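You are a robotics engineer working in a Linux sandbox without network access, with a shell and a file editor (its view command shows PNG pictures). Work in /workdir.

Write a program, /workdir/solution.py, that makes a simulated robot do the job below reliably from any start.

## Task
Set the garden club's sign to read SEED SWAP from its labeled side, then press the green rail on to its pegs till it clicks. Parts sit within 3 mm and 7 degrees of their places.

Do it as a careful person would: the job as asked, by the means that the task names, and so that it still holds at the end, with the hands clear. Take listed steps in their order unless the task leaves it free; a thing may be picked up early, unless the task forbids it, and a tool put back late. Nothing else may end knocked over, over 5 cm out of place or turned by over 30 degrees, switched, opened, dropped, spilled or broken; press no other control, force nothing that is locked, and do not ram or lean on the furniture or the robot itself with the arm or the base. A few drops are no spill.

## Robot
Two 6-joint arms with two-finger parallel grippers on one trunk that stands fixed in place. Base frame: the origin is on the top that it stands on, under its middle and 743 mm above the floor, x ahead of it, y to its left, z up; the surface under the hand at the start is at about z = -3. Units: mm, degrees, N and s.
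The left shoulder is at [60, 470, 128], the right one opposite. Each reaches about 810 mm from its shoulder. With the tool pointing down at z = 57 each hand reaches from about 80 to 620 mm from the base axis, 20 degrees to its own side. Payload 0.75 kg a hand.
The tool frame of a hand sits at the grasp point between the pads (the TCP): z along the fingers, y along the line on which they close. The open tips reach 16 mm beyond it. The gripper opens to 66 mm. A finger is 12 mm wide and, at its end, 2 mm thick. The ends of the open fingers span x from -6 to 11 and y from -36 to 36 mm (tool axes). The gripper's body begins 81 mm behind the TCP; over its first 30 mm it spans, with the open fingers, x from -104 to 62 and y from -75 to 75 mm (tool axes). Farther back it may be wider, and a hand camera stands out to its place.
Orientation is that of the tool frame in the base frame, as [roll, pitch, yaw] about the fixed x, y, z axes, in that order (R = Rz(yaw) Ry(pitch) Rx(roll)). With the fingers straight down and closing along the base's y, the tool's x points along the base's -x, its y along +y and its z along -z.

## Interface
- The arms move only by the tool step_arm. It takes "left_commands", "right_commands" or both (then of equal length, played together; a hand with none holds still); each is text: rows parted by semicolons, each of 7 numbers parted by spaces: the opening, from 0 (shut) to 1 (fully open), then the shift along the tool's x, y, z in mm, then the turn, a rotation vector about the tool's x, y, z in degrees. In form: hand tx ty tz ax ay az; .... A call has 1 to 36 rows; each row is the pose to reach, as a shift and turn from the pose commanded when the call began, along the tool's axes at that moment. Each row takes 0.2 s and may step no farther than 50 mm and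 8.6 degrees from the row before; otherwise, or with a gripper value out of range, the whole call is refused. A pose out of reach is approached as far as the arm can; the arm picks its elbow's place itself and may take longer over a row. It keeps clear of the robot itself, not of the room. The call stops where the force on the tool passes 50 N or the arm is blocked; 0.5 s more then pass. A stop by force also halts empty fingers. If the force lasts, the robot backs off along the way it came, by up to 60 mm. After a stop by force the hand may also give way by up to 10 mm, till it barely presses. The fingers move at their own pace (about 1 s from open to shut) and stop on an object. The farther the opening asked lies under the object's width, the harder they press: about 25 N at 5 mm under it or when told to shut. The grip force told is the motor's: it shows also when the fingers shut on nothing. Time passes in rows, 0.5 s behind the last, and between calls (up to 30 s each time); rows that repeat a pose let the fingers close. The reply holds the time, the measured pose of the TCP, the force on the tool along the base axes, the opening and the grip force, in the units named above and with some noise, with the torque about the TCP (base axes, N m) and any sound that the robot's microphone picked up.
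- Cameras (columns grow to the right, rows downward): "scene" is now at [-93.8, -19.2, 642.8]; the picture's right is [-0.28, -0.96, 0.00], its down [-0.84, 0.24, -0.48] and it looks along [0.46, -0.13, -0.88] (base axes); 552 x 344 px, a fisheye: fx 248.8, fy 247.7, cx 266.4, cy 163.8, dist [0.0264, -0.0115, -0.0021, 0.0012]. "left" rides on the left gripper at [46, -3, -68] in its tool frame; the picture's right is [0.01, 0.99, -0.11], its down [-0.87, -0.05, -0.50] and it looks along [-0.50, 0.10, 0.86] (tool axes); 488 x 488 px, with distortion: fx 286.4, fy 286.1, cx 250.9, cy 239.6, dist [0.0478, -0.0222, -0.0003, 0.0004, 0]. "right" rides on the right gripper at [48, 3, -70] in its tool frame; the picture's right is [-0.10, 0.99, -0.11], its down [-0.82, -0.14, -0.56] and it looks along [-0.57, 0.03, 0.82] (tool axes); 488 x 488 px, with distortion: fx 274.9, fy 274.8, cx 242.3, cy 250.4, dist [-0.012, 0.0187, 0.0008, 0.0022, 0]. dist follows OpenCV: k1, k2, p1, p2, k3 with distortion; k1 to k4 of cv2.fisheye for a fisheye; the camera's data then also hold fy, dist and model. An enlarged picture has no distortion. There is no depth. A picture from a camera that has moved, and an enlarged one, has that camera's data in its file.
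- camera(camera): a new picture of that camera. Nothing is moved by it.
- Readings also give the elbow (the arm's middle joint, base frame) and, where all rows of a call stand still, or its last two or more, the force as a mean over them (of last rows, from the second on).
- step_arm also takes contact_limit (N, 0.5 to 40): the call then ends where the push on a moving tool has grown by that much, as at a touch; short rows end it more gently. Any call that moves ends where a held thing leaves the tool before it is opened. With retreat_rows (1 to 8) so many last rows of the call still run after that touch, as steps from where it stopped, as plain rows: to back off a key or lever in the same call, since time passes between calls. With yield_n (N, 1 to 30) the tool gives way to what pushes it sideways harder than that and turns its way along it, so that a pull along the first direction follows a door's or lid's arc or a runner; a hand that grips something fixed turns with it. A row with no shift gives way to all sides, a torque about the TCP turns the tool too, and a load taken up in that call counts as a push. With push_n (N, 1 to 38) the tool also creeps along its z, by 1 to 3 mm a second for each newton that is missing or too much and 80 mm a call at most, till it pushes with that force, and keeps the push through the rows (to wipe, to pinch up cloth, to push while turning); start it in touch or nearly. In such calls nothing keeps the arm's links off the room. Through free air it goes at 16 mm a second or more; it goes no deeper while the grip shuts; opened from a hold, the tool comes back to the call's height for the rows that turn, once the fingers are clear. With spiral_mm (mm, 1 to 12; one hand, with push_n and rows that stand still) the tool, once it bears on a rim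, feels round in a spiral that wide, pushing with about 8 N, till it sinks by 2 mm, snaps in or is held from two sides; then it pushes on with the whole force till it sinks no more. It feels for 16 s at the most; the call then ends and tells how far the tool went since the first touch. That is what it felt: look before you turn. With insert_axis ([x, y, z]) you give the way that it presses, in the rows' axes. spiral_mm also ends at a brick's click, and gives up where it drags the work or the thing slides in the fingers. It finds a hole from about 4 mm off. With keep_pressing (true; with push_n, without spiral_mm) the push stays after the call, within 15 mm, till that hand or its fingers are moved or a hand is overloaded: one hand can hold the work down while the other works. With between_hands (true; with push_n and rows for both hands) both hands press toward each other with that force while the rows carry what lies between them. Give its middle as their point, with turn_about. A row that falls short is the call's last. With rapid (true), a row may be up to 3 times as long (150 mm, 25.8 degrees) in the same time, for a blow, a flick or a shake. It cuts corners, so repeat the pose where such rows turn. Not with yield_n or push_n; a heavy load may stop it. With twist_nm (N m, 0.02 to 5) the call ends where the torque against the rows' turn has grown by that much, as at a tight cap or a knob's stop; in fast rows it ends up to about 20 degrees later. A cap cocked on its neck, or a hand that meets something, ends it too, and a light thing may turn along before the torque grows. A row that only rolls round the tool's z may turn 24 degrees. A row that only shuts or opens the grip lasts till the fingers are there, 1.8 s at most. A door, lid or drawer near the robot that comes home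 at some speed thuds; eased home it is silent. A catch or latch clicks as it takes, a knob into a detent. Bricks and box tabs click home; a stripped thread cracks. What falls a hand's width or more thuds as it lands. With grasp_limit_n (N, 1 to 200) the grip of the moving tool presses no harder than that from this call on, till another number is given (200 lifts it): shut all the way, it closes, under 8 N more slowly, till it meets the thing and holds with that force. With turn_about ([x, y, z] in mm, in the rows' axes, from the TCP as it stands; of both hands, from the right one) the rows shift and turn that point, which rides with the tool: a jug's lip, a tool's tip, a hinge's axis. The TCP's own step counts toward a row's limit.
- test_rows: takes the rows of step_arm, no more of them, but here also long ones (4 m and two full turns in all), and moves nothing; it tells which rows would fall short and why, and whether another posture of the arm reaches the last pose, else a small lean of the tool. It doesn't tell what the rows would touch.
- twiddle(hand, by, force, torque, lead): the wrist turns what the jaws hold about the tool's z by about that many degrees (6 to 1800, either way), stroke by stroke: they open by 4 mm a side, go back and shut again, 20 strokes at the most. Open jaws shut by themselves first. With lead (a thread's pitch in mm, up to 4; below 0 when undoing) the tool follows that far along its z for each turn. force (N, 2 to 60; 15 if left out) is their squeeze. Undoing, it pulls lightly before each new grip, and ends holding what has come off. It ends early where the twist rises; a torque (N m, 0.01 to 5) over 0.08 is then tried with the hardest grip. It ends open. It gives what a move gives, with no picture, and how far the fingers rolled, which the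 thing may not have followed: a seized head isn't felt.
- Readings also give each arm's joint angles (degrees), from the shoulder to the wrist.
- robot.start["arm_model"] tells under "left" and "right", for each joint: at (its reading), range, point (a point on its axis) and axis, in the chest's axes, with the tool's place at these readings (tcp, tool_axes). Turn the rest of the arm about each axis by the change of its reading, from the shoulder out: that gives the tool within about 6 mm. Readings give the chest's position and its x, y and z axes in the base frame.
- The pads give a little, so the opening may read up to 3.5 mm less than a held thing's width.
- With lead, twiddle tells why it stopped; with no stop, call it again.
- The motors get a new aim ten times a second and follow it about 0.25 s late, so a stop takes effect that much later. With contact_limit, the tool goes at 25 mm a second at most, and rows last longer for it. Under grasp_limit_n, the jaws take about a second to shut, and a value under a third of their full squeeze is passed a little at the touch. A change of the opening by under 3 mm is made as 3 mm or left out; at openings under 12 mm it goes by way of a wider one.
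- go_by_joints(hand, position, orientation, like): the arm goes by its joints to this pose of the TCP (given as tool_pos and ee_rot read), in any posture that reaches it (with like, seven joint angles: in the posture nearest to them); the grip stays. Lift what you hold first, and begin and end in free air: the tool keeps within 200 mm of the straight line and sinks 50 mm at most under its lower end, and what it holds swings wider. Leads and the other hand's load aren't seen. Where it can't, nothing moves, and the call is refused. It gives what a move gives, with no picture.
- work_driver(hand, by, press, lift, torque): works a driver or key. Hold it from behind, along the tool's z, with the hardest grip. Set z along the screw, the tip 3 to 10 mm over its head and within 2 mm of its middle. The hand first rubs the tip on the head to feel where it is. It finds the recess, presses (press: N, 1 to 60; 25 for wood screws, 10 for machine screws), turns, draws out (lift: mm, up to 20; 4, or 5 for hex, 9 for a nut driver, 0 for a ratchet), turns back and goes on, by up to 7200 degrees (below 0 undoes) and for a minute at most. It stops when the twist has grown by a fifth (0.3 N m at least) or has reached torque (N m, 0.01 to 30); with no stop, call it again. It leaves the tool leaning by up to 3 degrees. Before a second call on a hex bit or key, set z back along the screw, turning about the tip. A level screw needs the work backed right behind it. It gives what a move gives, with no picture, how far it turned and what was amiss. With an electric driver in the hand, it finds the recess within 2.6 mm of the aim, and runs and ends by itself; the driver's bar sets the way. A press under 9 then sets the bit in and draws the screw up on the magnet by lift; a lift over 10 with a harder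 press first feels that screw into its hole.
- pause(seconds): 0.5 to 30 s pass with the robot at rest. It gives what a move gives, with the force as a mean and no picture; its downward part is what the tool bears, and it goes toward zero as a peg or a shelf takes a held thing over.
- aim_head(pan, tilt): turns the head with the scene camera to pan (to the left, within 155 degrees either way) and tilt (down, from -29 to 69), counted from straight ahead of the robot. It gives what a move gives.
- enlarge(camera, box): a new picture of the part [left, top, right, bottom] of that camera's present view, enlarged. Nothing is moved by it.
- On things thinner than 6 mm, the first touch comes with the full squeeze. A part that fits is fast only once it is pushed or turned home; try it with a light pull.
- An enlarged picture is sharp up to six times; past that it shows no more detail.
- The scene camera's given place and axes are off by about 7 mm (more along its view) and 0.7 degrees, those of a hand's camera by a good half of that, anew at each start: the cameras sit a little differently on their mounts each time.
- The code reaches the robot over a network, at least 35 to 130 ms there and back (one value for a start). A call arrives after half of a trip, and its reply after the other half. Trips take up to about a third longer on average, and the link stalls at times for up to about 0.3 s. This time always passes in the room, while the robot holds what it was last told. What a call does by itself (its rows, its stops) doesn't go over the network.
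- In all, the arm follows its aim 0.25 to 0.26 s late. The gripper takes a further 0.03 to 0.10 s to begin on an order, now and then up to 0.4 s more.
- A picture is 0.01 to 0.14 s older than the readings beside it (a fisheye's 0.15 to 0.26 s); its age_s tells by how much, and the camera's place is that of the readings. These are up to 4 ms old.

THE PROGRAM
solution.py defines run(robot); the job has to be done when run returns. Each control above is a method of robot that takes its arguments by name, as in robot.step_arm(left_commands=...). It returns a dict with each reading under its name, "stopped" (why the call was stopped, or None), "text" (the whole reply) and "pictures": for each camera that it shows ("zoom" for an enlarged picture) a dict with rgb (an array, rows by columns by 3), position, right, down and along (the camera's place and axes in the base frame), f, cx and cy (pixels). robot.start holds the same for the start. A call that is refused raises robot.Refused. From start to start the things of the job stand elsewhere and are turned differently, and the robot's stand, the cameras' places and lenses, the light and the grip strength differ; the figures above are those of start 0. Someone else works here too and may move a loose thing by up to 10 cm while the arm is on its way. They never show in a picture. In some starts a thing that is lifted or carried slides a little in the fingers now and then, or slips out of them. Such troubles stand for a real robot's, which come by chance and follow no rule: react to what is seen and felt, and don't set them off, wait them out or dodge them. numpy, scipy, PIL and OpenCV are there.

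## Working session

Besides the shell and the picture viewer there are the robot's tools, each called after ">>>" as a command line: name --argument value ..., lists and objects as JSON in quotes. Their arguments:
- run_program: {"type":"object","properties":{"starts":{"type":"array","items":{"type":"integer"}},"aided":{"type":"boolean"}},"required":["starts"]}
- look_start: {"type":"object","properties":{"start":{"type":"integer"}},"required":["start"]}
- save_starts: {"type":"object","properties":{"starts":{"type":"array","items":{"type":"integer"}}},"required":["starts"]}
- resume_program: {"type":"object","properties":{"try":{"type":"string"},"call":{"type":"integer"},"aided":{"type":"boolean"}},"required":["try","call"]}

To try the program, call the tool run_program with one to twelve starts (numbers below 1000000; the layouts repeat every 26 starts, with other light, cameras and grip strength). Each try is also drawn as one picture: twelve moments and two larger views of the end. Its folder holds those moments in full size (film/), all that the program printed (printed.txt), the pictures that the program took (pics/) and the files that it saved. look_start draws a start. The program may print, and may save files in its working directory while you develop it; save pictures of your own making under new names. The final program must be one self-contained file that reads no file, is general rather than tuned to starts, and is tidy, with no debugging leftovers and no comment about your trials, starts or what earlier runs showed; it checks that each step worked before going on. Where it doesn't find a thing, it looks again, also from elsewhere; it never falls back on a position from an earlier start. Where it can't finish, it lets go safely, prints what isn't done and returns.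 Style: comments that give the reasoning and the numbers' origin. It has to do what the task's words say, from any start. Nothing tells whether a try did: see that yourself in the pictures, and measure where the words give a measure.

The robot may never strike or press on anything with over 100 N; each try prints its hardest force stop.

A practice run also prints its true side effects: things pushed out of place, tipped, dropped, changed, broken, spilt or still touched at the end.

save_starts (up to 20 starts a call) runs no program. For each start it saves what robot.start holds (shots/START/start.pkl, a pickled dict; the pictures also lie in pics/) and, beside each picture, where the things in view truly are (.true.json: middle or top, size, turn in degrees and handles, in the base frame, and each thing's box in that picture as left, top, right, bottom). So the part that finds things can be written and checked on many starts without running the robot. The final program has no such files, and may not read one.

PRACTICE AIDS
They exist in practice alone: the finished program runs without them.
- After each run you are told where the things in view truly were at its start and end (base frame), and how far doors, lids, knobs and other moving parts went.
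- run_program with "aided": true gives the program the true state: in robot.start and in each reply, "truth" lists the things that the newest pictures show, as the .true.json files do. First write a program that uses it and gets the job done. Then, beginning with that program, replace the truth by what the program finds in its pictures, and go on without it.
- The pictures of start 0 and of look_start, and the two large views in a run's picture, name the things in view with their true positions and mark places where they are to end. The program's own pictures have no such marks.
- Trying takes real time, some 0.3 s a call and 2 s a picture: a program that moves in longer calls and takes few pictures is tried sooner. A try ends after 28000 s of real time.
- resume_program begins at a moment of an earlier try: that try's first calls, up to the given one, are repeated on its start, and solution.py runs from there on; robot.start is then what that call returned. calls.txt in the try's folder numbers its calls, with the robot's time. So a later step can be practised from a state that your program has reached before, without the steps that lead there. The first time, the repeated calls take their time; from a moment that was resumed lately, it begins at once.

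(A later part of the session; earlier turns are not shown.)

>>> run_program --starts '[532,533,534,535,537,539,541,542,544,545,547,549]'

```text
start 532: the program ran to its end; ended at 530 s after 401 calls; force stops 0; side effects: none; picture: runs/035_start532/film.png
truly, at the start (base frame, mm): sign stand middle [126.0, 105.0, 42.0], turned 91.0 degrees; letter p tile middle [265.0, 130.0, 35.0], turned -88.0 degrees; letter e tile middle [292.0, -72.0, 35.0], turned 89.0 degrees; letter s tile middle [260.0, 246.0, 35.0], turned 92.0 degrees; letter w tile middle [258.0, 304.0, 35.0], turned 92.0 degrees; letter d tile middle [267.0, 73.0, 35.0], turned -87.0 degrees; letter s tile middle [289.0, -246.0, 35.0], turned -91.0 degrees; letter a tile middle [290.0, -188.0, 35.0], turned -91.0 degrees; letter e tile middle [289.0, -304.0, 35.0], turned 87.0 degrees; top rail middle [406.0, 0.0, 3.0], turned -86.0 degrees; letter r tile middle [291.0, -130.0, 35.0], turned -91.0 degrees; letter holder middle [290.0, -188.0, 4.0], turned -91.0 degrees; letter b tile middle [263.0, 188.0, 35.0], turned -88.0 degrees; letter holder middle [263.0, 188.0, 4.0], turned -88.0 degrees
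truly, at the end (base frame, mm): sign stand middle [126.0, 105.0, 42.0], turned 91.0 degrees; letter p tile middle [123.0, 270.0, 43.0], turned 92.0 degrees; letter e tile middle [128.0, -16.0, 43.0], turned 91.0 degrees; letter s tile middle [125.0, 139.0, 43.0], turned 91.0 degrees; letter w tile middle [124.0, 182.0, 43.0], turned 91.0 degrees; letter d tile middle [127.0, 71.0, 43.0], turned 91.0 degrees; letter s tile middle [129.0, -60.0, 43.0], turned 91.0 degrees; letter a tile middle [124.0, 226.0, 43.0], turned 91.0 degrees; letter e tile middle [127.0, 28.0, 43.0], turned 91.0 degrees; top rail middle [126.0, 105.0, 87.0], turned -89.0 degrees; letter b tile middle [263.0, 189.0, 35.0], turned -88.0 degrees; letter holder middle [263.0, 189.0, 4.0], turned -88.0 degrees; letter holder middle [290.0, -188.0, 4.0], turned -91.0 degrees; letter r tile middle [291.0, -131.0, 35.0], turned -91.0 degrees
The sign reads SEED SWAP and the rail has clicked home.

start 533: the program ran to its end; ended at 508 s after 414 calls; force stops 0; side effects: none; picture: runs/035_start533/film.png
truly, at the start (base frame, mm): sign stand middle [119.0, 33.0, 43.0], turned -84.0 degrees; letter p tile middle [257.0, -322.0, 36.0], turned 94.0 degrees; letter e tile middle [252.0, -263.0, 36.0], turned -86.0 degrees; letter s tile middle [240.0, 253.0, 36.0], turned -78.0 degrees; letter w tile middle [246.0, -204.0, 36.0], turned 94.0 degrees; letter d tile middle [279.0, 80.0, 36.0], turned -76.0 degrees; letter s tile middle [235.0, -87.0, 36.0], turned -85.0 degrees; letter a tile middle [227.0, 310.0, 36.0], turned -76.0 degrees; letter e tile middle [266.0, 137.0, 36.0], turned -76.0 degrees; top rail middle [446.0, -9.0, 3.0], turned -72.0 degrees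; letter b tile middle [253.0, 195.0, 36.0], turned -78.0 degrees; letter r tile middle [241.0, -145.0, 36.0], turned -85.0 degrees; letter holder middle [253.0, 195.0, 4.0], turned -78.0 degrees; letter holder middle [246.0, -204.0, 4.0], turned -85.0 degrees
truly, at the end (base frame, mm): sign stand middle [119.0, 34.0, 43.0], turned -84.0 degrees; letter p tile middle [135.0, -134.0, 45.0], turned -84.0 degrees; letter e tile middle [106.0, 157.0, 45.0], turned -84.0 degrees; letter s tile middle [102.0, 201.0, 45.0], turned -84.0 degrees; letter w tile middle [127.0, -45.0, 45.0], turned -84.0 degrees; letter d tile middle [115.0, 68.0, 45.0], turned -84.0 degrees; letter s tile middle [122.0, -1.0, 45.0], turned -84.0 degrees; letter a tile middle [131.0, -89.0, 45.0], turned -84.0 degrees; letter e tile middle [111.0, 113.0, 45.0], turned -84.0 degrees; top rail middle [119.0, 34.0, 89.0], turned -84.0 degrees; letter b tile middle [253.0, 195.0, 36.0], turned -78.0 degrees; letter holder middle [245.0, -205.0, 4.0], turned -85.0 degrees; letter holder middle [253.0, 195.0, 4.0], turned -78.0 degrees; letter r tile middle [240.0, -146.0, 36.0], turned -85.0 degrees
The sign reads SEED SWAP and the rail has clicked home.

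start 534: the program ran to its end; ended at 557 s after 420 calls; force stops 0; side effects: none; picture: runs/035_start534/film.png
truly, at the start (base frame, mm): sign stand middle [117.0, 37.0, 41.0], turned -90.0 degrees; letter p tile middle [262.0, 73.0, 35.0], turned -89.0 degrees; letter e tile middle [259.0, 230.0, 35.0], turned 91.0 degrees; letter s tile middle [280.0, -294.0, 35.0], turned -94.0 degrees; letter w tile middle [286.0, -190.0, 35.0], turned -94.0 degrees; letter d tile middle [261.0, 125.0, 35.0], turned 92.0 degrees; letter s tile middle [258.0, 282.0, 35.0], turned 92.0 degrees; letter a tile middle [283.0, -242.0, 35.0], turned 86.0 degrees; letter e tile middle [293.0, -85.0, 35.0], turned -94.0 degrees; top rail middle [381.0, -8.0, 6.0], turned 108.0 degrees; letter r tile middle [290.0, -138.0, 35.0], turned -94.0 degrees; letter holder middle [286.0, -190.0, 7.0], turned -94.0 degrees; letter b tile middle [260.0, 178.0, 35.0], turned -89.0 degrees; letter holder middle [260.0, 178.0, 7.0], turned -89.0 degrees
truly, at the end (base frame, mm): sign stand middle [117.0, 38.0, 41.0], turned -90.0 degrees; letter p tile middle [118.0, -110.0, 43.0], turned -90.0 degrees; letter e tile middle [116.0, 147.0, 43.0], turned -90.0 degrees; letter s tile middle [117.0, 8.0, 43.0], turned -90.0 degrees; letter w tile middle [117.0, -32.0, 43.0], turned -90.0 degrees; letter d tile middle [117.0, 69.0, 43.0], turned -90.0 degrees; letter s tile middle [116.0, 187.0, 43.0], turned -90.0 degrees; letter a tile middle [117.0, -71.0, 43.0], turned -90.0 degrees; letter e tile middle [117.0, 108.0, 43.0], turned -90.0 degrees; top rail middle [117.0, 38.0, 82.0], turned 90.0 degrees; letter b tile middle [260.0, 178.0, 35.0], turned -89.0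 degrees; letter holder middle [285.0, -191.0, 7.0], turned -94.0 degrees; letter holder middle [260.0, 178.0, 7.0], turned -89.0 degrees; letter r tile middle [289.0, -139.0, 35.0], turned -94.0 degrees
The sign reads SEED SWAP and the rail has clicked home.

start 535: the program ran to its end; ended at 484 s after 384 calls; force stops 0; side effects: none; picture: runs/035_start535/film.png
truly, at the start (base frame, mm): sign stand middle [190.0, -36.0, 45.0], turned -93.0 degrees; letter p tile middle [302.0, 85.0, 38.0], turned -91.0 degrees; letter e tile middle [324.0, -273.0, 38.0], turned -94.0 degrees; letter s tile middle [305.0, 144.0, 38.0], turned 87.0 degrees; letter w tile middle [331.0, -33.0, 38.0], turned 86.0 degrees; letter d tile middle [326.0, -213.0, 38.0], turned 88.0 degrees; letter s tile middle [312.0, 264.0, 38.0], turned -91.0 degrees; letter a tile middle [328.0, -153.0, 38.0], turned 88.0 degrees; letter e tile middle [315.0, 324.0, 38.0], turned -91.0 degrees; top rail middle [446.0, 26.0, 5.0], turned -75.0 degrees; letter b tile middle [308.0, 204.0, 38.0], turned -93.0 degrees; letter holder middle [308.0, 204.0, 6.0], turned -93.0 degrees; letter r tile middle [329.0, -93.0, 38.0], turned -92.0 degrees; letter holder middle [328.0, -153.0, 6.0], turned -92.0 degrees
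truly, at the end (base frame, mm): sign stand middle [190.0, -36.0, 45.0], turned -93.0 degrees; letter p tile middle [181.0, -207.0, 46.0], turned -93.0 degrees; letter e tile middle [195.0, 44.0, 46.0], turned -93.0 degrees; letter s tile middle [189.0, -71.0, 46.0], turned -93.0 degrees; letter w tile middle [186.0, -117.0, 46.0], turned -93.0 degrees; letter d tile middle [192.0, -1.0, 46.0], turned -93.0 degrees; letter s tile middle [199.0, 134.0, 46.0], turned -93.0 degrees; letter a tile middle [183.0, -161.0, 46.0], turned -93.0 degrees; letter e tile middle [197.0, 89.0, 46.0], turned -93.0 degrees; top rail middle [190.0, -36.0, 92.0], turned -93.0 degrees; letter b tile middle [308.0, 204.0, 38.0], turned -93.0 degrees; letter holder middle [308.0, 204.0, 6.0], turned -93.0 degrees; letter holder middle [328.0, -153.0, 6.0], turned -92.0 degrees
The sign reads SEED SWAP and the rail has clicked home.

start 537: the program ran to its end; ended at 482 s after 384 calls; force stops 0; side effects: none; picture: runs/035_start537/film.png
truly, at the start (base frame, mm): sign stand middle [158.0, -44.0, 43.0], turned -80.0 degrees; letter p tile middle [313.0, -237.0, 36.0], turned -100.0 degrees; letter e tile middle [320.0, 147.0, 36.0], turned 95.0 degrees; letter s tile middle [329.0, -121.0, 36.0], turned 82.0 degrees; letter w tile middle [314.0, 205.0, 36.0], turned -85.0 degrees; letter d tile middle [297.0, -354.0, 36.0], turned -98.0 degrees; letter s tile middle [331.0, 30.0, 36.0], turned 96.0 degrees; letter a tile middle [305.0, -296.0, 36.0], turned -100.0 degrees; letter e tile middle [336.0, -29.0, 36.0], turned -84.0 degrees; top rail middle [407.0, -104.0, 3.0], turned -95.0 degrees; letter r tile middle [321.0, -179.0, 36.0], turned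 -98.0 degrees; letter b tile middle [325.0, 88.0, 36.0], turned -85.0 degrees; letter holder middle [325.0, 88.0, 4.0], turned -85.0 degrees; letter holder middle [313.0, -237.0, 4.0], turned -98.0 degrees
truly, at the end (base frame, mm): sign stand middle [158.0, -43.0, 43.0], turned -80.0 degrees; letter p tile middle [188.0, -207.0, 44.0], turned -80.0 degrees; letter e tile middle [136.0, 77.0, 44.0], turned -79.0 degrees; letter s tile middle [164.0, -78.0, 44.0], turned -79.0 degrees; letter w tile middle [172.0, -121.0, 44.0], turned -80.0 degrees; letter d tile middle [152.0, -9.0, 44.0], turned -80.0 degrees; letter s tile middle [128.0, 121.0, 44.0], turned -79.0 degrees; letter a tile middle [180.0, -164.0, 44.0], turned -80.0 degrees; letter e tile middle [144.0, 34.0, 44.0], turned -80.0 degrees; top rail middle [158.0, -43.0, 88.0], turned -80.0 degrees; letter holder middle [313.0, -238.0, 4.0], turned -98.0 degrees; letter r tile middle [321.0, -180.0, 36.0], turned -98.0 degrees
The sign reads SEED SWAP and the rail has clicked home.

start 539: the program ran to its end; ended at 544 s after 415 calls; force stops 0; side effects: none; picture: runs/035_start539/film.png
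truly, at the start (base frame, mm): sign stand middle [151.0, -51.0, 42.0], turned -98.0 degrees; letter p tile middle [365.0, -74.0, 36.0], turned 79.0 degrees; letter e tile middle [318.0, 207.0, 36.0], turned 96.0 degrees; letter s tile middle [323.0, -285.0, 36.0], turned 79.0 degrees; letter w tile middle [334.0, -232.0, 36.0], turned 79.0 degrees; letter d tile middle [344.0, -180.0, 36.0], turned -101.0 degrees; letter s tile middle [329.0, 46.0, 36.0], turned 94.0 degrees; letter a tile middle [314.0, 261.0, 36.0], turned -84.0 degrees; letter e tile middle [325.0, 99.0, 36.0], turned 94.0 degrees; top rail middle [486.0, 104.0, 6.0], turned 103.0 degrees; letter r tile middle [355.0, -127.0, 36.0], turned -101.0 degrees; letter holder middle [344.0, -180.0, 7.0], turned -101.0 degrees; letter b tile middle [321.0, 153.0, 36.0], turned -86.0 degrees; letter holder middle [321.0, 153.0, 7.0], turned -86.0 degrees
truly, at the end (base frame, mm): sign stand middle [151.0, -51.0, 42.0], turned -98.0 degrees; letter p tile middle [130.0, -202.0, 44.0], turned -98.0 degrees; letter e tile middle [166.0, 60.0, 44.0], turned -98.0 degrees; letter s tile middle [147.0, -82.0, 44.0], turned -98.0 degrees; letter w tile middle [141.0, -123.0, 44.0], turned -98.0 degrees; letter d tile middle [155.0, -19.0, 44.0], turned -97.0 degrees; letter s tile middle [172.0, 100.0, 44.0], turned -98.0 degrees; letter a tile middle [136.0, -162.0, 44.0], turned -98.0 degrees; letter e tile middle [161.0, 21.0, 44.0], turned -98.0 degrees; top rail middle [151.0, -51.0, 84.0], turned 82.0 degrees; letter holder middle [344.0, -180.0, 7.0], turned -101.0 degrees; letter b tile middle [321.0, 153.0, 36.0], turned -86.0 degrees; letter holder middle [321.0, 153.0, 7.0], turned -86.0 degrees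; letter r tile middle [354.0, -127.0, 36.0], turned -101.0 degrees
The sign reads SEED SWAP and the rail has clicked home.

start 541: the program ran to its end; ended at 554 s after 438 calls; force stops 0; side effects: none; picture: runs/035_start541/film.png
truly, at the start (base frame, mm): sign stand middle [158.0, -17.0, 46.0], turned 93.0 degrees; letter p tile middle [350.0, -133.0, 39.0], turned -89.0 degrees; letter e tile middle [352.0, -252.0, 39.0], turned -89.0 degrees; letter s tile middle [353.0, -371.0, 39.0], turned 91.0 degrees; letter w tile middle [293.0, 272.0, 39.0], turned -91.0 degrees; letter d tile middle [288.0, 35.0, 39.0], turned 89.0 degrees; letter s tile middle [352.0, -311.0, 39.0], turned -92.0 degrees; letter a tile middle [292.0, 213.0, 39.0], turned 89.0 degrees; letter e tile middle [289.0, 94.0, 39.0], turned 89.0 degrees; top rail middle [532.0, -133.0, 7.0], turned 113.0 degrees; letter r tile middle [351.0, -193.0, 39.0], turned -89.0 degrees; letter b tile middle [290.0, 153.0, 39.0], turned -91.0 degrees; letter holder middle [352.0, -252.0, 8.0], turned -89.0 degrees; letter holder middle [290.0, 153.0, 8.0], turned -91.0 degrees
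truly, at the end (base frame, mm): sign stand middle [158.0, -18.0, 46.0], turned 93.0 degrees; letter p tile middle [150.0, 151.0, 48.0], turned 93.0 degrees; letter e tile middle [163.0, -141.0, 48.0], turned 92.0 degrees; letter s tile middle [156.0, 18.0, 48.0], turned 93.0 degrees; letter w tile middle [154.0, 62.0, 48.0], turned 93.0 degrees; letter d tile middle [159.0, -53.0, 48.0], turned 93.0 degrees; letter s tile middle [165.0, -186.0, 48.0], turned 93.0 degrees; letter a tile middle [152.0, 106.0, 48.0], turned 93.0 degrees; letter e tile middle [161.0, -97.0, 48.0], turned 92.0 degrees; top rail middle [158.0, -18.0, 93.0], turned 93.0 degrees; letter holder middle [351.0, -252.0, 8.0], turned -89.0 degrees; letter r tile middle [351.0, -193.0, 39.0], turned -89.0 degrees; letter b tile middle [290.0, 154.0, 39.0], turned -91.0 degrees; letter holder middle [290.0, 154.0, 8.0], turned -91.0 degrees
The sign reads SEED SWAP and the rail has clicked home.

start 542: the program ran to its end; ended at 526 s after 428 calls; force stops 0; side effects: none; picture: runs/035_start542/film.png
truly, at the start (base frame, mm): sign stand middle [121.0, -9.0, 43.0], turned -83.0 degrees; letter p tile middle [295.0, -91.0, 36.0], turned -92.0 degrees; letter e tile middle [286.0, -251.0, 36.0], turned -94.0 degrees; letter s tile middle [292.0, 75.0, 36.0], turned 95.0 degrees; letter w tile middle [282.0, -304.0, 36.0], turned 86.0 degrees; letter d tile middle [296.0, 21.0, 36.0], turned -85.0 degrees; letter s tile middle [279.0, 234.0, 36.0], turned 95.0 degrees; letter a tile middle [283.0, 181.0, 36.0], turned -85.0 degrees; letter e tile middle [289.0, -198.0, 36.0], turned -93.0 degrees; top rail middle [430.0, 122.0, 7.0], turned 90.0 degrees;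 letter holder middle [289.0, -198.0, 8.0], turned -93.0 degrees; letter r tile middle [292.0, -144.0, 36.0], turned -93.0 degrees; letter b tile middle [288.0, 128.0, 36.0], turned -85.0 degrees; letter holder middle [288.0, 128.0, 8.0], turned -85.0 degrees
truly, at the end (base frame, mm): sign stand middle [122.0, -9.0, 43.0], turned -84.0 degrees; letter p tile middle [139.0, -160.0, 44.0], turned -83.0 degrees; letter e tile middle [114.0, 62.0, 44.0], turned -84.0 degrees; letter s tile middle [125.0, -40.0, 44.0], turned -84.0 degrees; letter w tile middle [130.0, -80.0, 44.0], turned -84.0 degrees; letter d tile middle [118.0, 22.0, 44.0], turned -84.0 degrees; letter s tile middle [104.0, 142.0, 44.0], turned -84.0 degrees; letter a tile middle [134.0, -120.0, 44.0], turned -84.0 degrees; letter e tile middle [109.0, 102.0, 44.0], turned -84.0 degrees; top rail middle [122.0, -9.0, 84.0], turned 97.0 degrees; letter holder middle [288.0, -198.0, 8.0], turned -93.0 degrees; letter r tile middle [292.0, -145.0, 36.0], turned -93.0 degrees; letter b tile middle [288.0, 128.0, 36.0], turned -86.0 degrees
The sign reads SEED SWAP and the rail has clicked home.

start 544: the program ran to its end; ended at 639 s after 549 calls; force stops 0; side effects: none; picture: runs/035_start544/film.png
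truly, at the start (base frame, mm): sign stand middle [114.0, 85.0, 45.0], turned 86.0 degrees; letter p tile middle [224.0, -116.0, 38.0], turned -93.0 degrees; letter e tile middle [298.0, 193.0, 38.0], turned 97.0 degrees; letter s tile middle [214.0, -281.0, 38.0], turned 87.0 degrees; letter w tile middle [211.0, -336.0, 38.0], turned -93.0 degrees; letter d tile middle [319.0, 29.0, 38.0], turned 97.0 degrees; letter s tile middle [291.0, 247.0, 38.0], turned -83.0 degrees; letter a tile middle [217.0, -226.0, 38.0], turned 87.0 degrees; letter e tile middle [312.0, 83.0, 38.0], turned 95.0 degrees; top rail middle [410.0, -191.0, 8.0], turned -105.0 degrees; letter r tile middle [221.0, -171.0, 38.0], turned -93.0 degrees; letter b tile middle [305.0, 138.0, 38.0], turned -83.0 degrees; letter holder middle [305.0, 138.0, 9.0], turned -83.0 degrees; letter holder middle [217.0, -226.0, 9.0], turned -93.0 degrees
truly, at the end (base frame, mm): sign stand middle [114.0, 85.0, 45.0], turned 86.0 degrees; letter p tile middle [124.0, 241.0, 46.0], turned 86.0 degrees; letter e tile middle [109.0, 11.0, 46.0], turned 86.0 degrees; letter s tile middle [104.0, -71.0, 46.0], turned 87.0 degrees; letter w tile middle [118.0, 159.0, 46.0], turned 87.0 degrees; letter d tile middle [112.0, 53.0, 46.0], turned 86.0 degrees; letter s tile middle [116.0, 117.0, 46.0], turned 87.0 degrees; letter a tile middle [121.0, 200.0, 46.0], turned 86.0 degrees; letter e tile middle [107.0, -30.0, 46.0], turned 86.0 degrees; top rail middle [114.0, 85.0, 88.0], turned -93.0 degrees; letter holder middle [217.0, -226.0, 9.0], turned -93.0 degrees; letter r tile middle [221.0, -171.0, 38.0], turned -93.0 degrees; letter b tile middle [304.0, 139.0, 38.0], turned -83.0 degrees; letter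 holder middle [304.0, 139.0, 9.0], turned -83.0 degrees
The sign reads SEED SWAP and the rail has clicked home.

start 545: the program ran to its end; ended at 574 s after 482 calls; force stops 0; side effects: none; picture: runs/035_start545/film.png
truly, at the start (base frame, mm): sign stand middle [128.0, -137.0, 46.0], turned 90.0 degrees; letter p tile middle [237.0, -182.0, 39.0], turned 88.0 degrees; letter e tile middle [273.0, 211.0, 39.0], turned 84.0 degrees; letter s tile middle [244.0, -65.0, 39.0], turned 88.0 degrees; letter w tile middle [279.0, 269.0, 39.0], turned -96.0 degrees; letter d tile middle [256.0, 36.0, 39.0], turned -97.0 degrees; letter s tile middle [261.0, 95.0, 39.0], turned 83.0 degrees; letter a tile middle [231.0, -299.0, 39.0], turned 87.0 degrees; letter e tile middle [234.0, -241.0, 39.0], turned 87.0 degrees; top rail middle [384.0, -134.0, 6.0], turned -105.0 degrees; letter r tile middle [241.0, -124.0, 39.0], turned -93.0 degrees; letter b tile middle [267.0, 153.0, 39.0], turned -96.0 degrees; letter holder middle [267.0, 153.0, 7.0], turned -96.0 degrees; letter holder middle [237.0, -182.0, 7.0], turned -93.0 degrees
truly, at the end (base frame, mm): sign stand middle [128.0, -137.0, 46.0], turned 90.0 degrees; letter p tile middle [127.0, 29.0, 47.0], turned 90.0 degrees; letter e tile middle [128.0, -260.0, 47.0], turned 90.0 degrees; letter s tile middle [128.0, -304.0, 47.0], turned 90.0 degrees; letter w tile middle [128.0, -59.0, 47.0], turned 90.0 degrees; letter d tile middle [128.0, -172.0, 47.0], turned 90.0 degrees; letter s tile middle [128.0, -103.0, 47.0], turned 90.0 degrees; letter a tile middle [128.0, -15.0, 47.0], turned 90.0 degrees; letter e tile middle [128.0, -216.0, 47.0], turned 90.0 degrees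; top rail middle [128.0, -137.0, 91.0], turned -90.0 degrees; letter holder middle [237.0, -183.0, 7.0], turned -93.0 degrees; letter b tile middle [267.0, 154.0, 39.0], turned -95.0 degrees; letter holder middle [267.0, 154.0, 7.0], turned -95.0 degrees; letter r tile middle [240.0, -124.0, 39.0], turned -93.0 degrees
The sign reads SEED SWAP and the rail has clicked home.

start 547: the program ran to its end; ended at 599 s after 494 calls; force stops 0; side effects: none; picture: runs/035_start547/film.png
truly, at the start (base frame, mm): sign stand middle [239.0, -270.0, 41.0], turned -86.0 degrees; letter p tile middle [348.0, -260.0, 35.0], turned 93.0 degrees; letter e tile middle [257.0, 109.0, 35.0], turned 95.0 degrees; letter s tile middle [356.0, -366.0, 35.0], turned 93.0 degrees; letter w tile middle [242.0, 267.0, 35.0], turned -85.0 degrees; letter d tile middle [262.0, 57.0, 35.0], turned -84.0 degrees; letter s tile middle [341.0, -155.0, 35.0], turned 94.0 degrees; letter a tile middle [352.0, -313.0, 35.0], turned 94.0 degrees; letter e tile middle [247.0, 215.0, 35.0], turned 96.0 degrees; top rail middle [478.0, -162.0, 6.0], turned 101.0 degrees; letter r tile middle [344.0, -208.0, 35.0], turned -86.0 degrees; letter b tile middle [252.0, 162.0, 35.0], turned -85.0 degrees; letter holder middle [252.0, 162.0, 7.0], turned -85.0 degrees; letter holder middle [348.0, -260.0, 7.0], turned -86.0 degrees
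truly, at the end (base frame, mm): sign stand middle [239.0, -270.0, 41.0], turned -86.0 degrees; letter p tile middle [250.0, -419.0, 43.0], turned -86.0 degrees; letter e tile middle [231.0, -160.0, 43.0], turned -86.0 degrees; letter s tile middle [242.0, -301.0, 43.0], turned -86.0 degrees; letter w tile middle [245.0, -340.0, 43.0], turned -86.0 degrees; letter d tile middle [237.0, -239.0, 43.0], turned -86.0 degrees; letter s tile middle [228.0, -120.0, 43.0], turned -86.0 degrees; letter a tile middle [248.0, -380.0, 43.0], turned -86.0 degrees; letter e tile middle [234.0, -199.0, 43.0], turned -86.0 degrees; top rail middle [239.0, -270.0, 82.0], turned 94.0 degrees; letter holder middle [347.0, -261.0, 7.0], turned -86.0 degrees; letter r tile middle [343.0, -208.0, 35.0], turned -86.0 degrees; letter b tile middle [253.0, 155.0, 35.0], turned -85.0 degrees; letter holder middle [253.0, 154.0, 7.0], turned -85.0 degrees
The sign reads SEED SWAP and the rail has clicked home.

start 549: the program ran to its end; ended at 511 s after 405 calls; force stops 0; side effects: none; picture: runs/035_start549/film.png
truly, at the start (base frame, mm): sign stand middle [171.0, -80.0, 36.0], turned 78.0 degrees; letter p tile middle [328.0, 86.0, 30.0], turned -88.0 degrees; letter e tile middle [283.0, -222.0, 30.0], turned -94.0 degrees; letter s tile middle [271.0, -328.0, 30.0], turned 86.0 degrees; letter w tile middle [321.0, 247.0, 30.0], turned 92.0 degrees; letter d tile middle [323.0, 193.0, 30.0], turned 90.0 degrees; letter s tile middle [330.0, 32.0, 30.0], turned -90.0 degrees; letter a tile middle [295.0, -115.0, 30.0], turned 84.0 degrees; letter e tile middle [277.0, -275.0, 30.0], turned 82.0 degrees; top rail middle [398.0, -56.0, 0.0], turned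 85.0 degrees; letter b tile middle [325.0, 139.0, 30.0], turned -88.0 degrees; letter holder middle [325.0, 139.0, 1.0], turned -88.0 degrees; letter r tile middle [289.0, -168.0, 30.0], turned -96.0 degrees; letter holder middle [283.0, -222.0, 1.0], turned -96.0 degrees
truly, at the end (base frame, mm): sign stand middle [170.0, -79.0, 36.0], turned 78.0 degrees; letter p tile middle [202.0, 70.0, 38.0], turned 78.0 degrees; letter e tile middle [147.0, -189.0, 38.0], turned 78.0 degrees; letter s tile middle [138.0, -229.0, 38.0], turned 78.0 degrees; letter w tile middle [185.0, -9.0, 38.0], turned 78.0 degrees; letter d tile middle [163.0, -110.0, 38.0], turned 78.0 degrees; letter s tile middle [177.0, -48.0, 38.0], turned 78.0 degrees; letter a tile middle [194.0, 30.0, 38.0], turned 78.0 degrees; letter e tile middle [155.0, -149.0, 38.0], turned 78.0 degrees; top rail middle [170.0, -79.0, 78.0], turned 78.0 degrees; letter holder middle [283.0, -223.0, 1.0], turned -96.0 degrees; letter r tile middle [289.0, -169.0, 30.0], turned -96.0 degrees; letter b tile middle [325.0, 140.0, 30.0], turned -88.0 degrees; letter holder middle [325.0, 140.0, 1.0], turned -87.0 degrees
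The sign reads SEED SWAP and the rail has clicked home.
```

```bash
cd /workdir && python3 - <<'E'
import numpy as np
# stand x y z yaw | tiles P E S W D S A E: x y yaw | rail x y z yaw
D='''532 126 105 42 91 123 270 92 128 -16 91 125 139 91 124 182 91 127 71 91 129 -60 91 124 226 91 127 28 91 126 105 87 -89
533 119 34 43 -84 135 -134 -84 106 157 -84 102 201 -84 127 -45 -84 115 68 -84 122 -1 -84 131 -89 -84 111 113 -84 119 34 89 -84
534 117 38 41 -90 118 -110 -90 116 147 -90 117 8 -90 117 -32 -90 117 69 -90 116 187 -90 117 -71 -90 117 108 -90 117 38 82 90
535 190 -36 45 -93 181 -207 -93 195 44 -93 189 -71 -93 186 -117 -93 192 -1 -93 199 134 -93 183 -161 -93 197 89 -93 190 -36 92 -93
537 158 -43 43 -80 188 -207 -80 136 77 -79 164 -78 -79 172 -121 -80 152 -9 -80 128 121 -79 180 -164 -80 144 34 -80 158 -43 88 -80
539 151 -51 42 -98 130 -202 -98 166 60 -98 147 -82 -98 141 -123 -98 155 -19 -97 172 100 -98 136 -162 -98 161 21 -98 151 -51 84 82
541 158 -18 46 93 150 151 93 163 -141 92 156 18 93 154 62 93 159 -53 93 165 -186 93 152 106 93 161 -97 92 158 -18 93 93
542 122 -9 43 -84 139 -160 -83 114 62 -84 125 -40 -84 130 -80 -84 118 22 -84 104 142 -84 134 -120 -84 109 102 -84 122 -9 84 97
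544 114 85 45 86 124 241 86 109 11 86 104 -71 87 118 159 87 112 53 86 116 117 87 121 200 86 107 -30 86 114 85 88 -93
545 128 -137 46 90 127 29 90 128 -260 90 128 -304 90 128 -59 90 128 -172 90 128 -103 90 128 -15 90 128 -216 90 128 -137 91 -90
547 239 -270 41 -86 250 -419 -86 231 -160 -86 242 -301 -86 245 -340 -86 237 -239 -86 228 -120 -86 248 -380 -86 234 -199 -86 239 -270 82 94
549 170 -79 36 78 202 70 78 147 -189 78 138 -229 78 185 -9 78 163 -110 78 177 -48 78 194 30 78 155 -149 78 170 -79 78 78'''
S=np.array([-159,-117,-75,-33,33,75,117,159])
for l in D.split('\n'):
    v=np.array(l.split(),float); st=v[1:5]; t=v[5:29].reshape(8,3); r=v[29:]
    a=np.radians(st[3]); d=t[:,:2]-st[:2]; x=d@[np.cos(a),np.sin(a)]; y=d@[-np.sin(a),np.cos(a)]; o=np.argsort(x); s=x[o]@S/(S@S)
    print(int(v[0]),''.join('PESWDSAE'[i] for i in o),'off %.1f mm %.0f deg'%(np.hypot(x[o]-s*S,y[o]).max(),abs(t[:,2]-st[3]).max()),'rail xy %.0f z %.1f'%(np.hypot(*(r[:2]-st[:2])),r[2]-st[2]-43.7*s))
E
cmp solution.py runs/035_start549/solution.py && echo "tested file is in place"; grep -c -E "dbg|truth|imwrite|pickle" solution.py; cp solution.py old/final_035.py
```

```text
532 SEEDSWAP off 0.9 mm 1 deg rail xy 0 z -0.2
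533 SEEDSWAP off 1.7 mm 0 deg rail xy 0 z -0.2
534 SEEDSWAP off 1.2 mm 0 deg rail xy 0 z 0.2
535 SEEDSWAP off 0.9 mm 0 deg rail xy 0 z 0.1
537 SEEDSWAP off 1.1 mm 1 deg rail xy 0 z -0.8
539 SEEDSWAP off 0.8 mm 1 deg rail xy 0 z 0.1
541 SEEDSWAP off 1.8 mm 1 deg rail xy 0 z 0.7
542 SEEDSWAP off 2.1 mm 1 deg rail xy 0 z -0.7
544 SEEDSWAP off 1.2 mm 1 deg rail xy 0 z 0.0
545 SEEDSWAP off 1.1 mm 0 deg rail xy 0 z -0.8
547 SEEDSWAP off 1.3 mm 0 deg rail xy 0 z -0.2
549 SEEDSWAP off 1.0 mm 0 deg rail xy 0 z 0.1
tested file is in place
0
```

View /workdir/runs/035_start542/film.png

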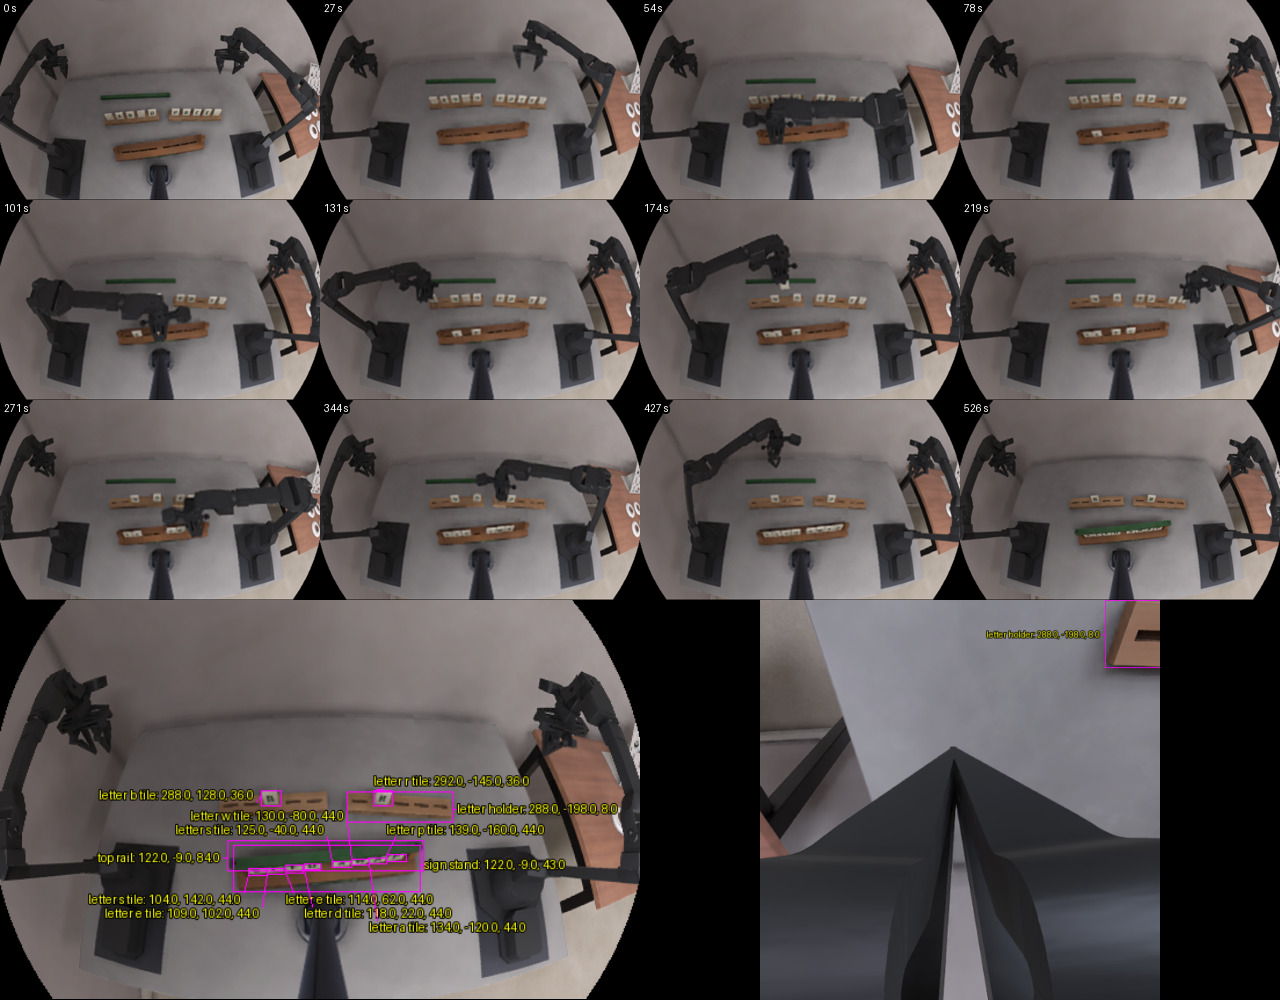

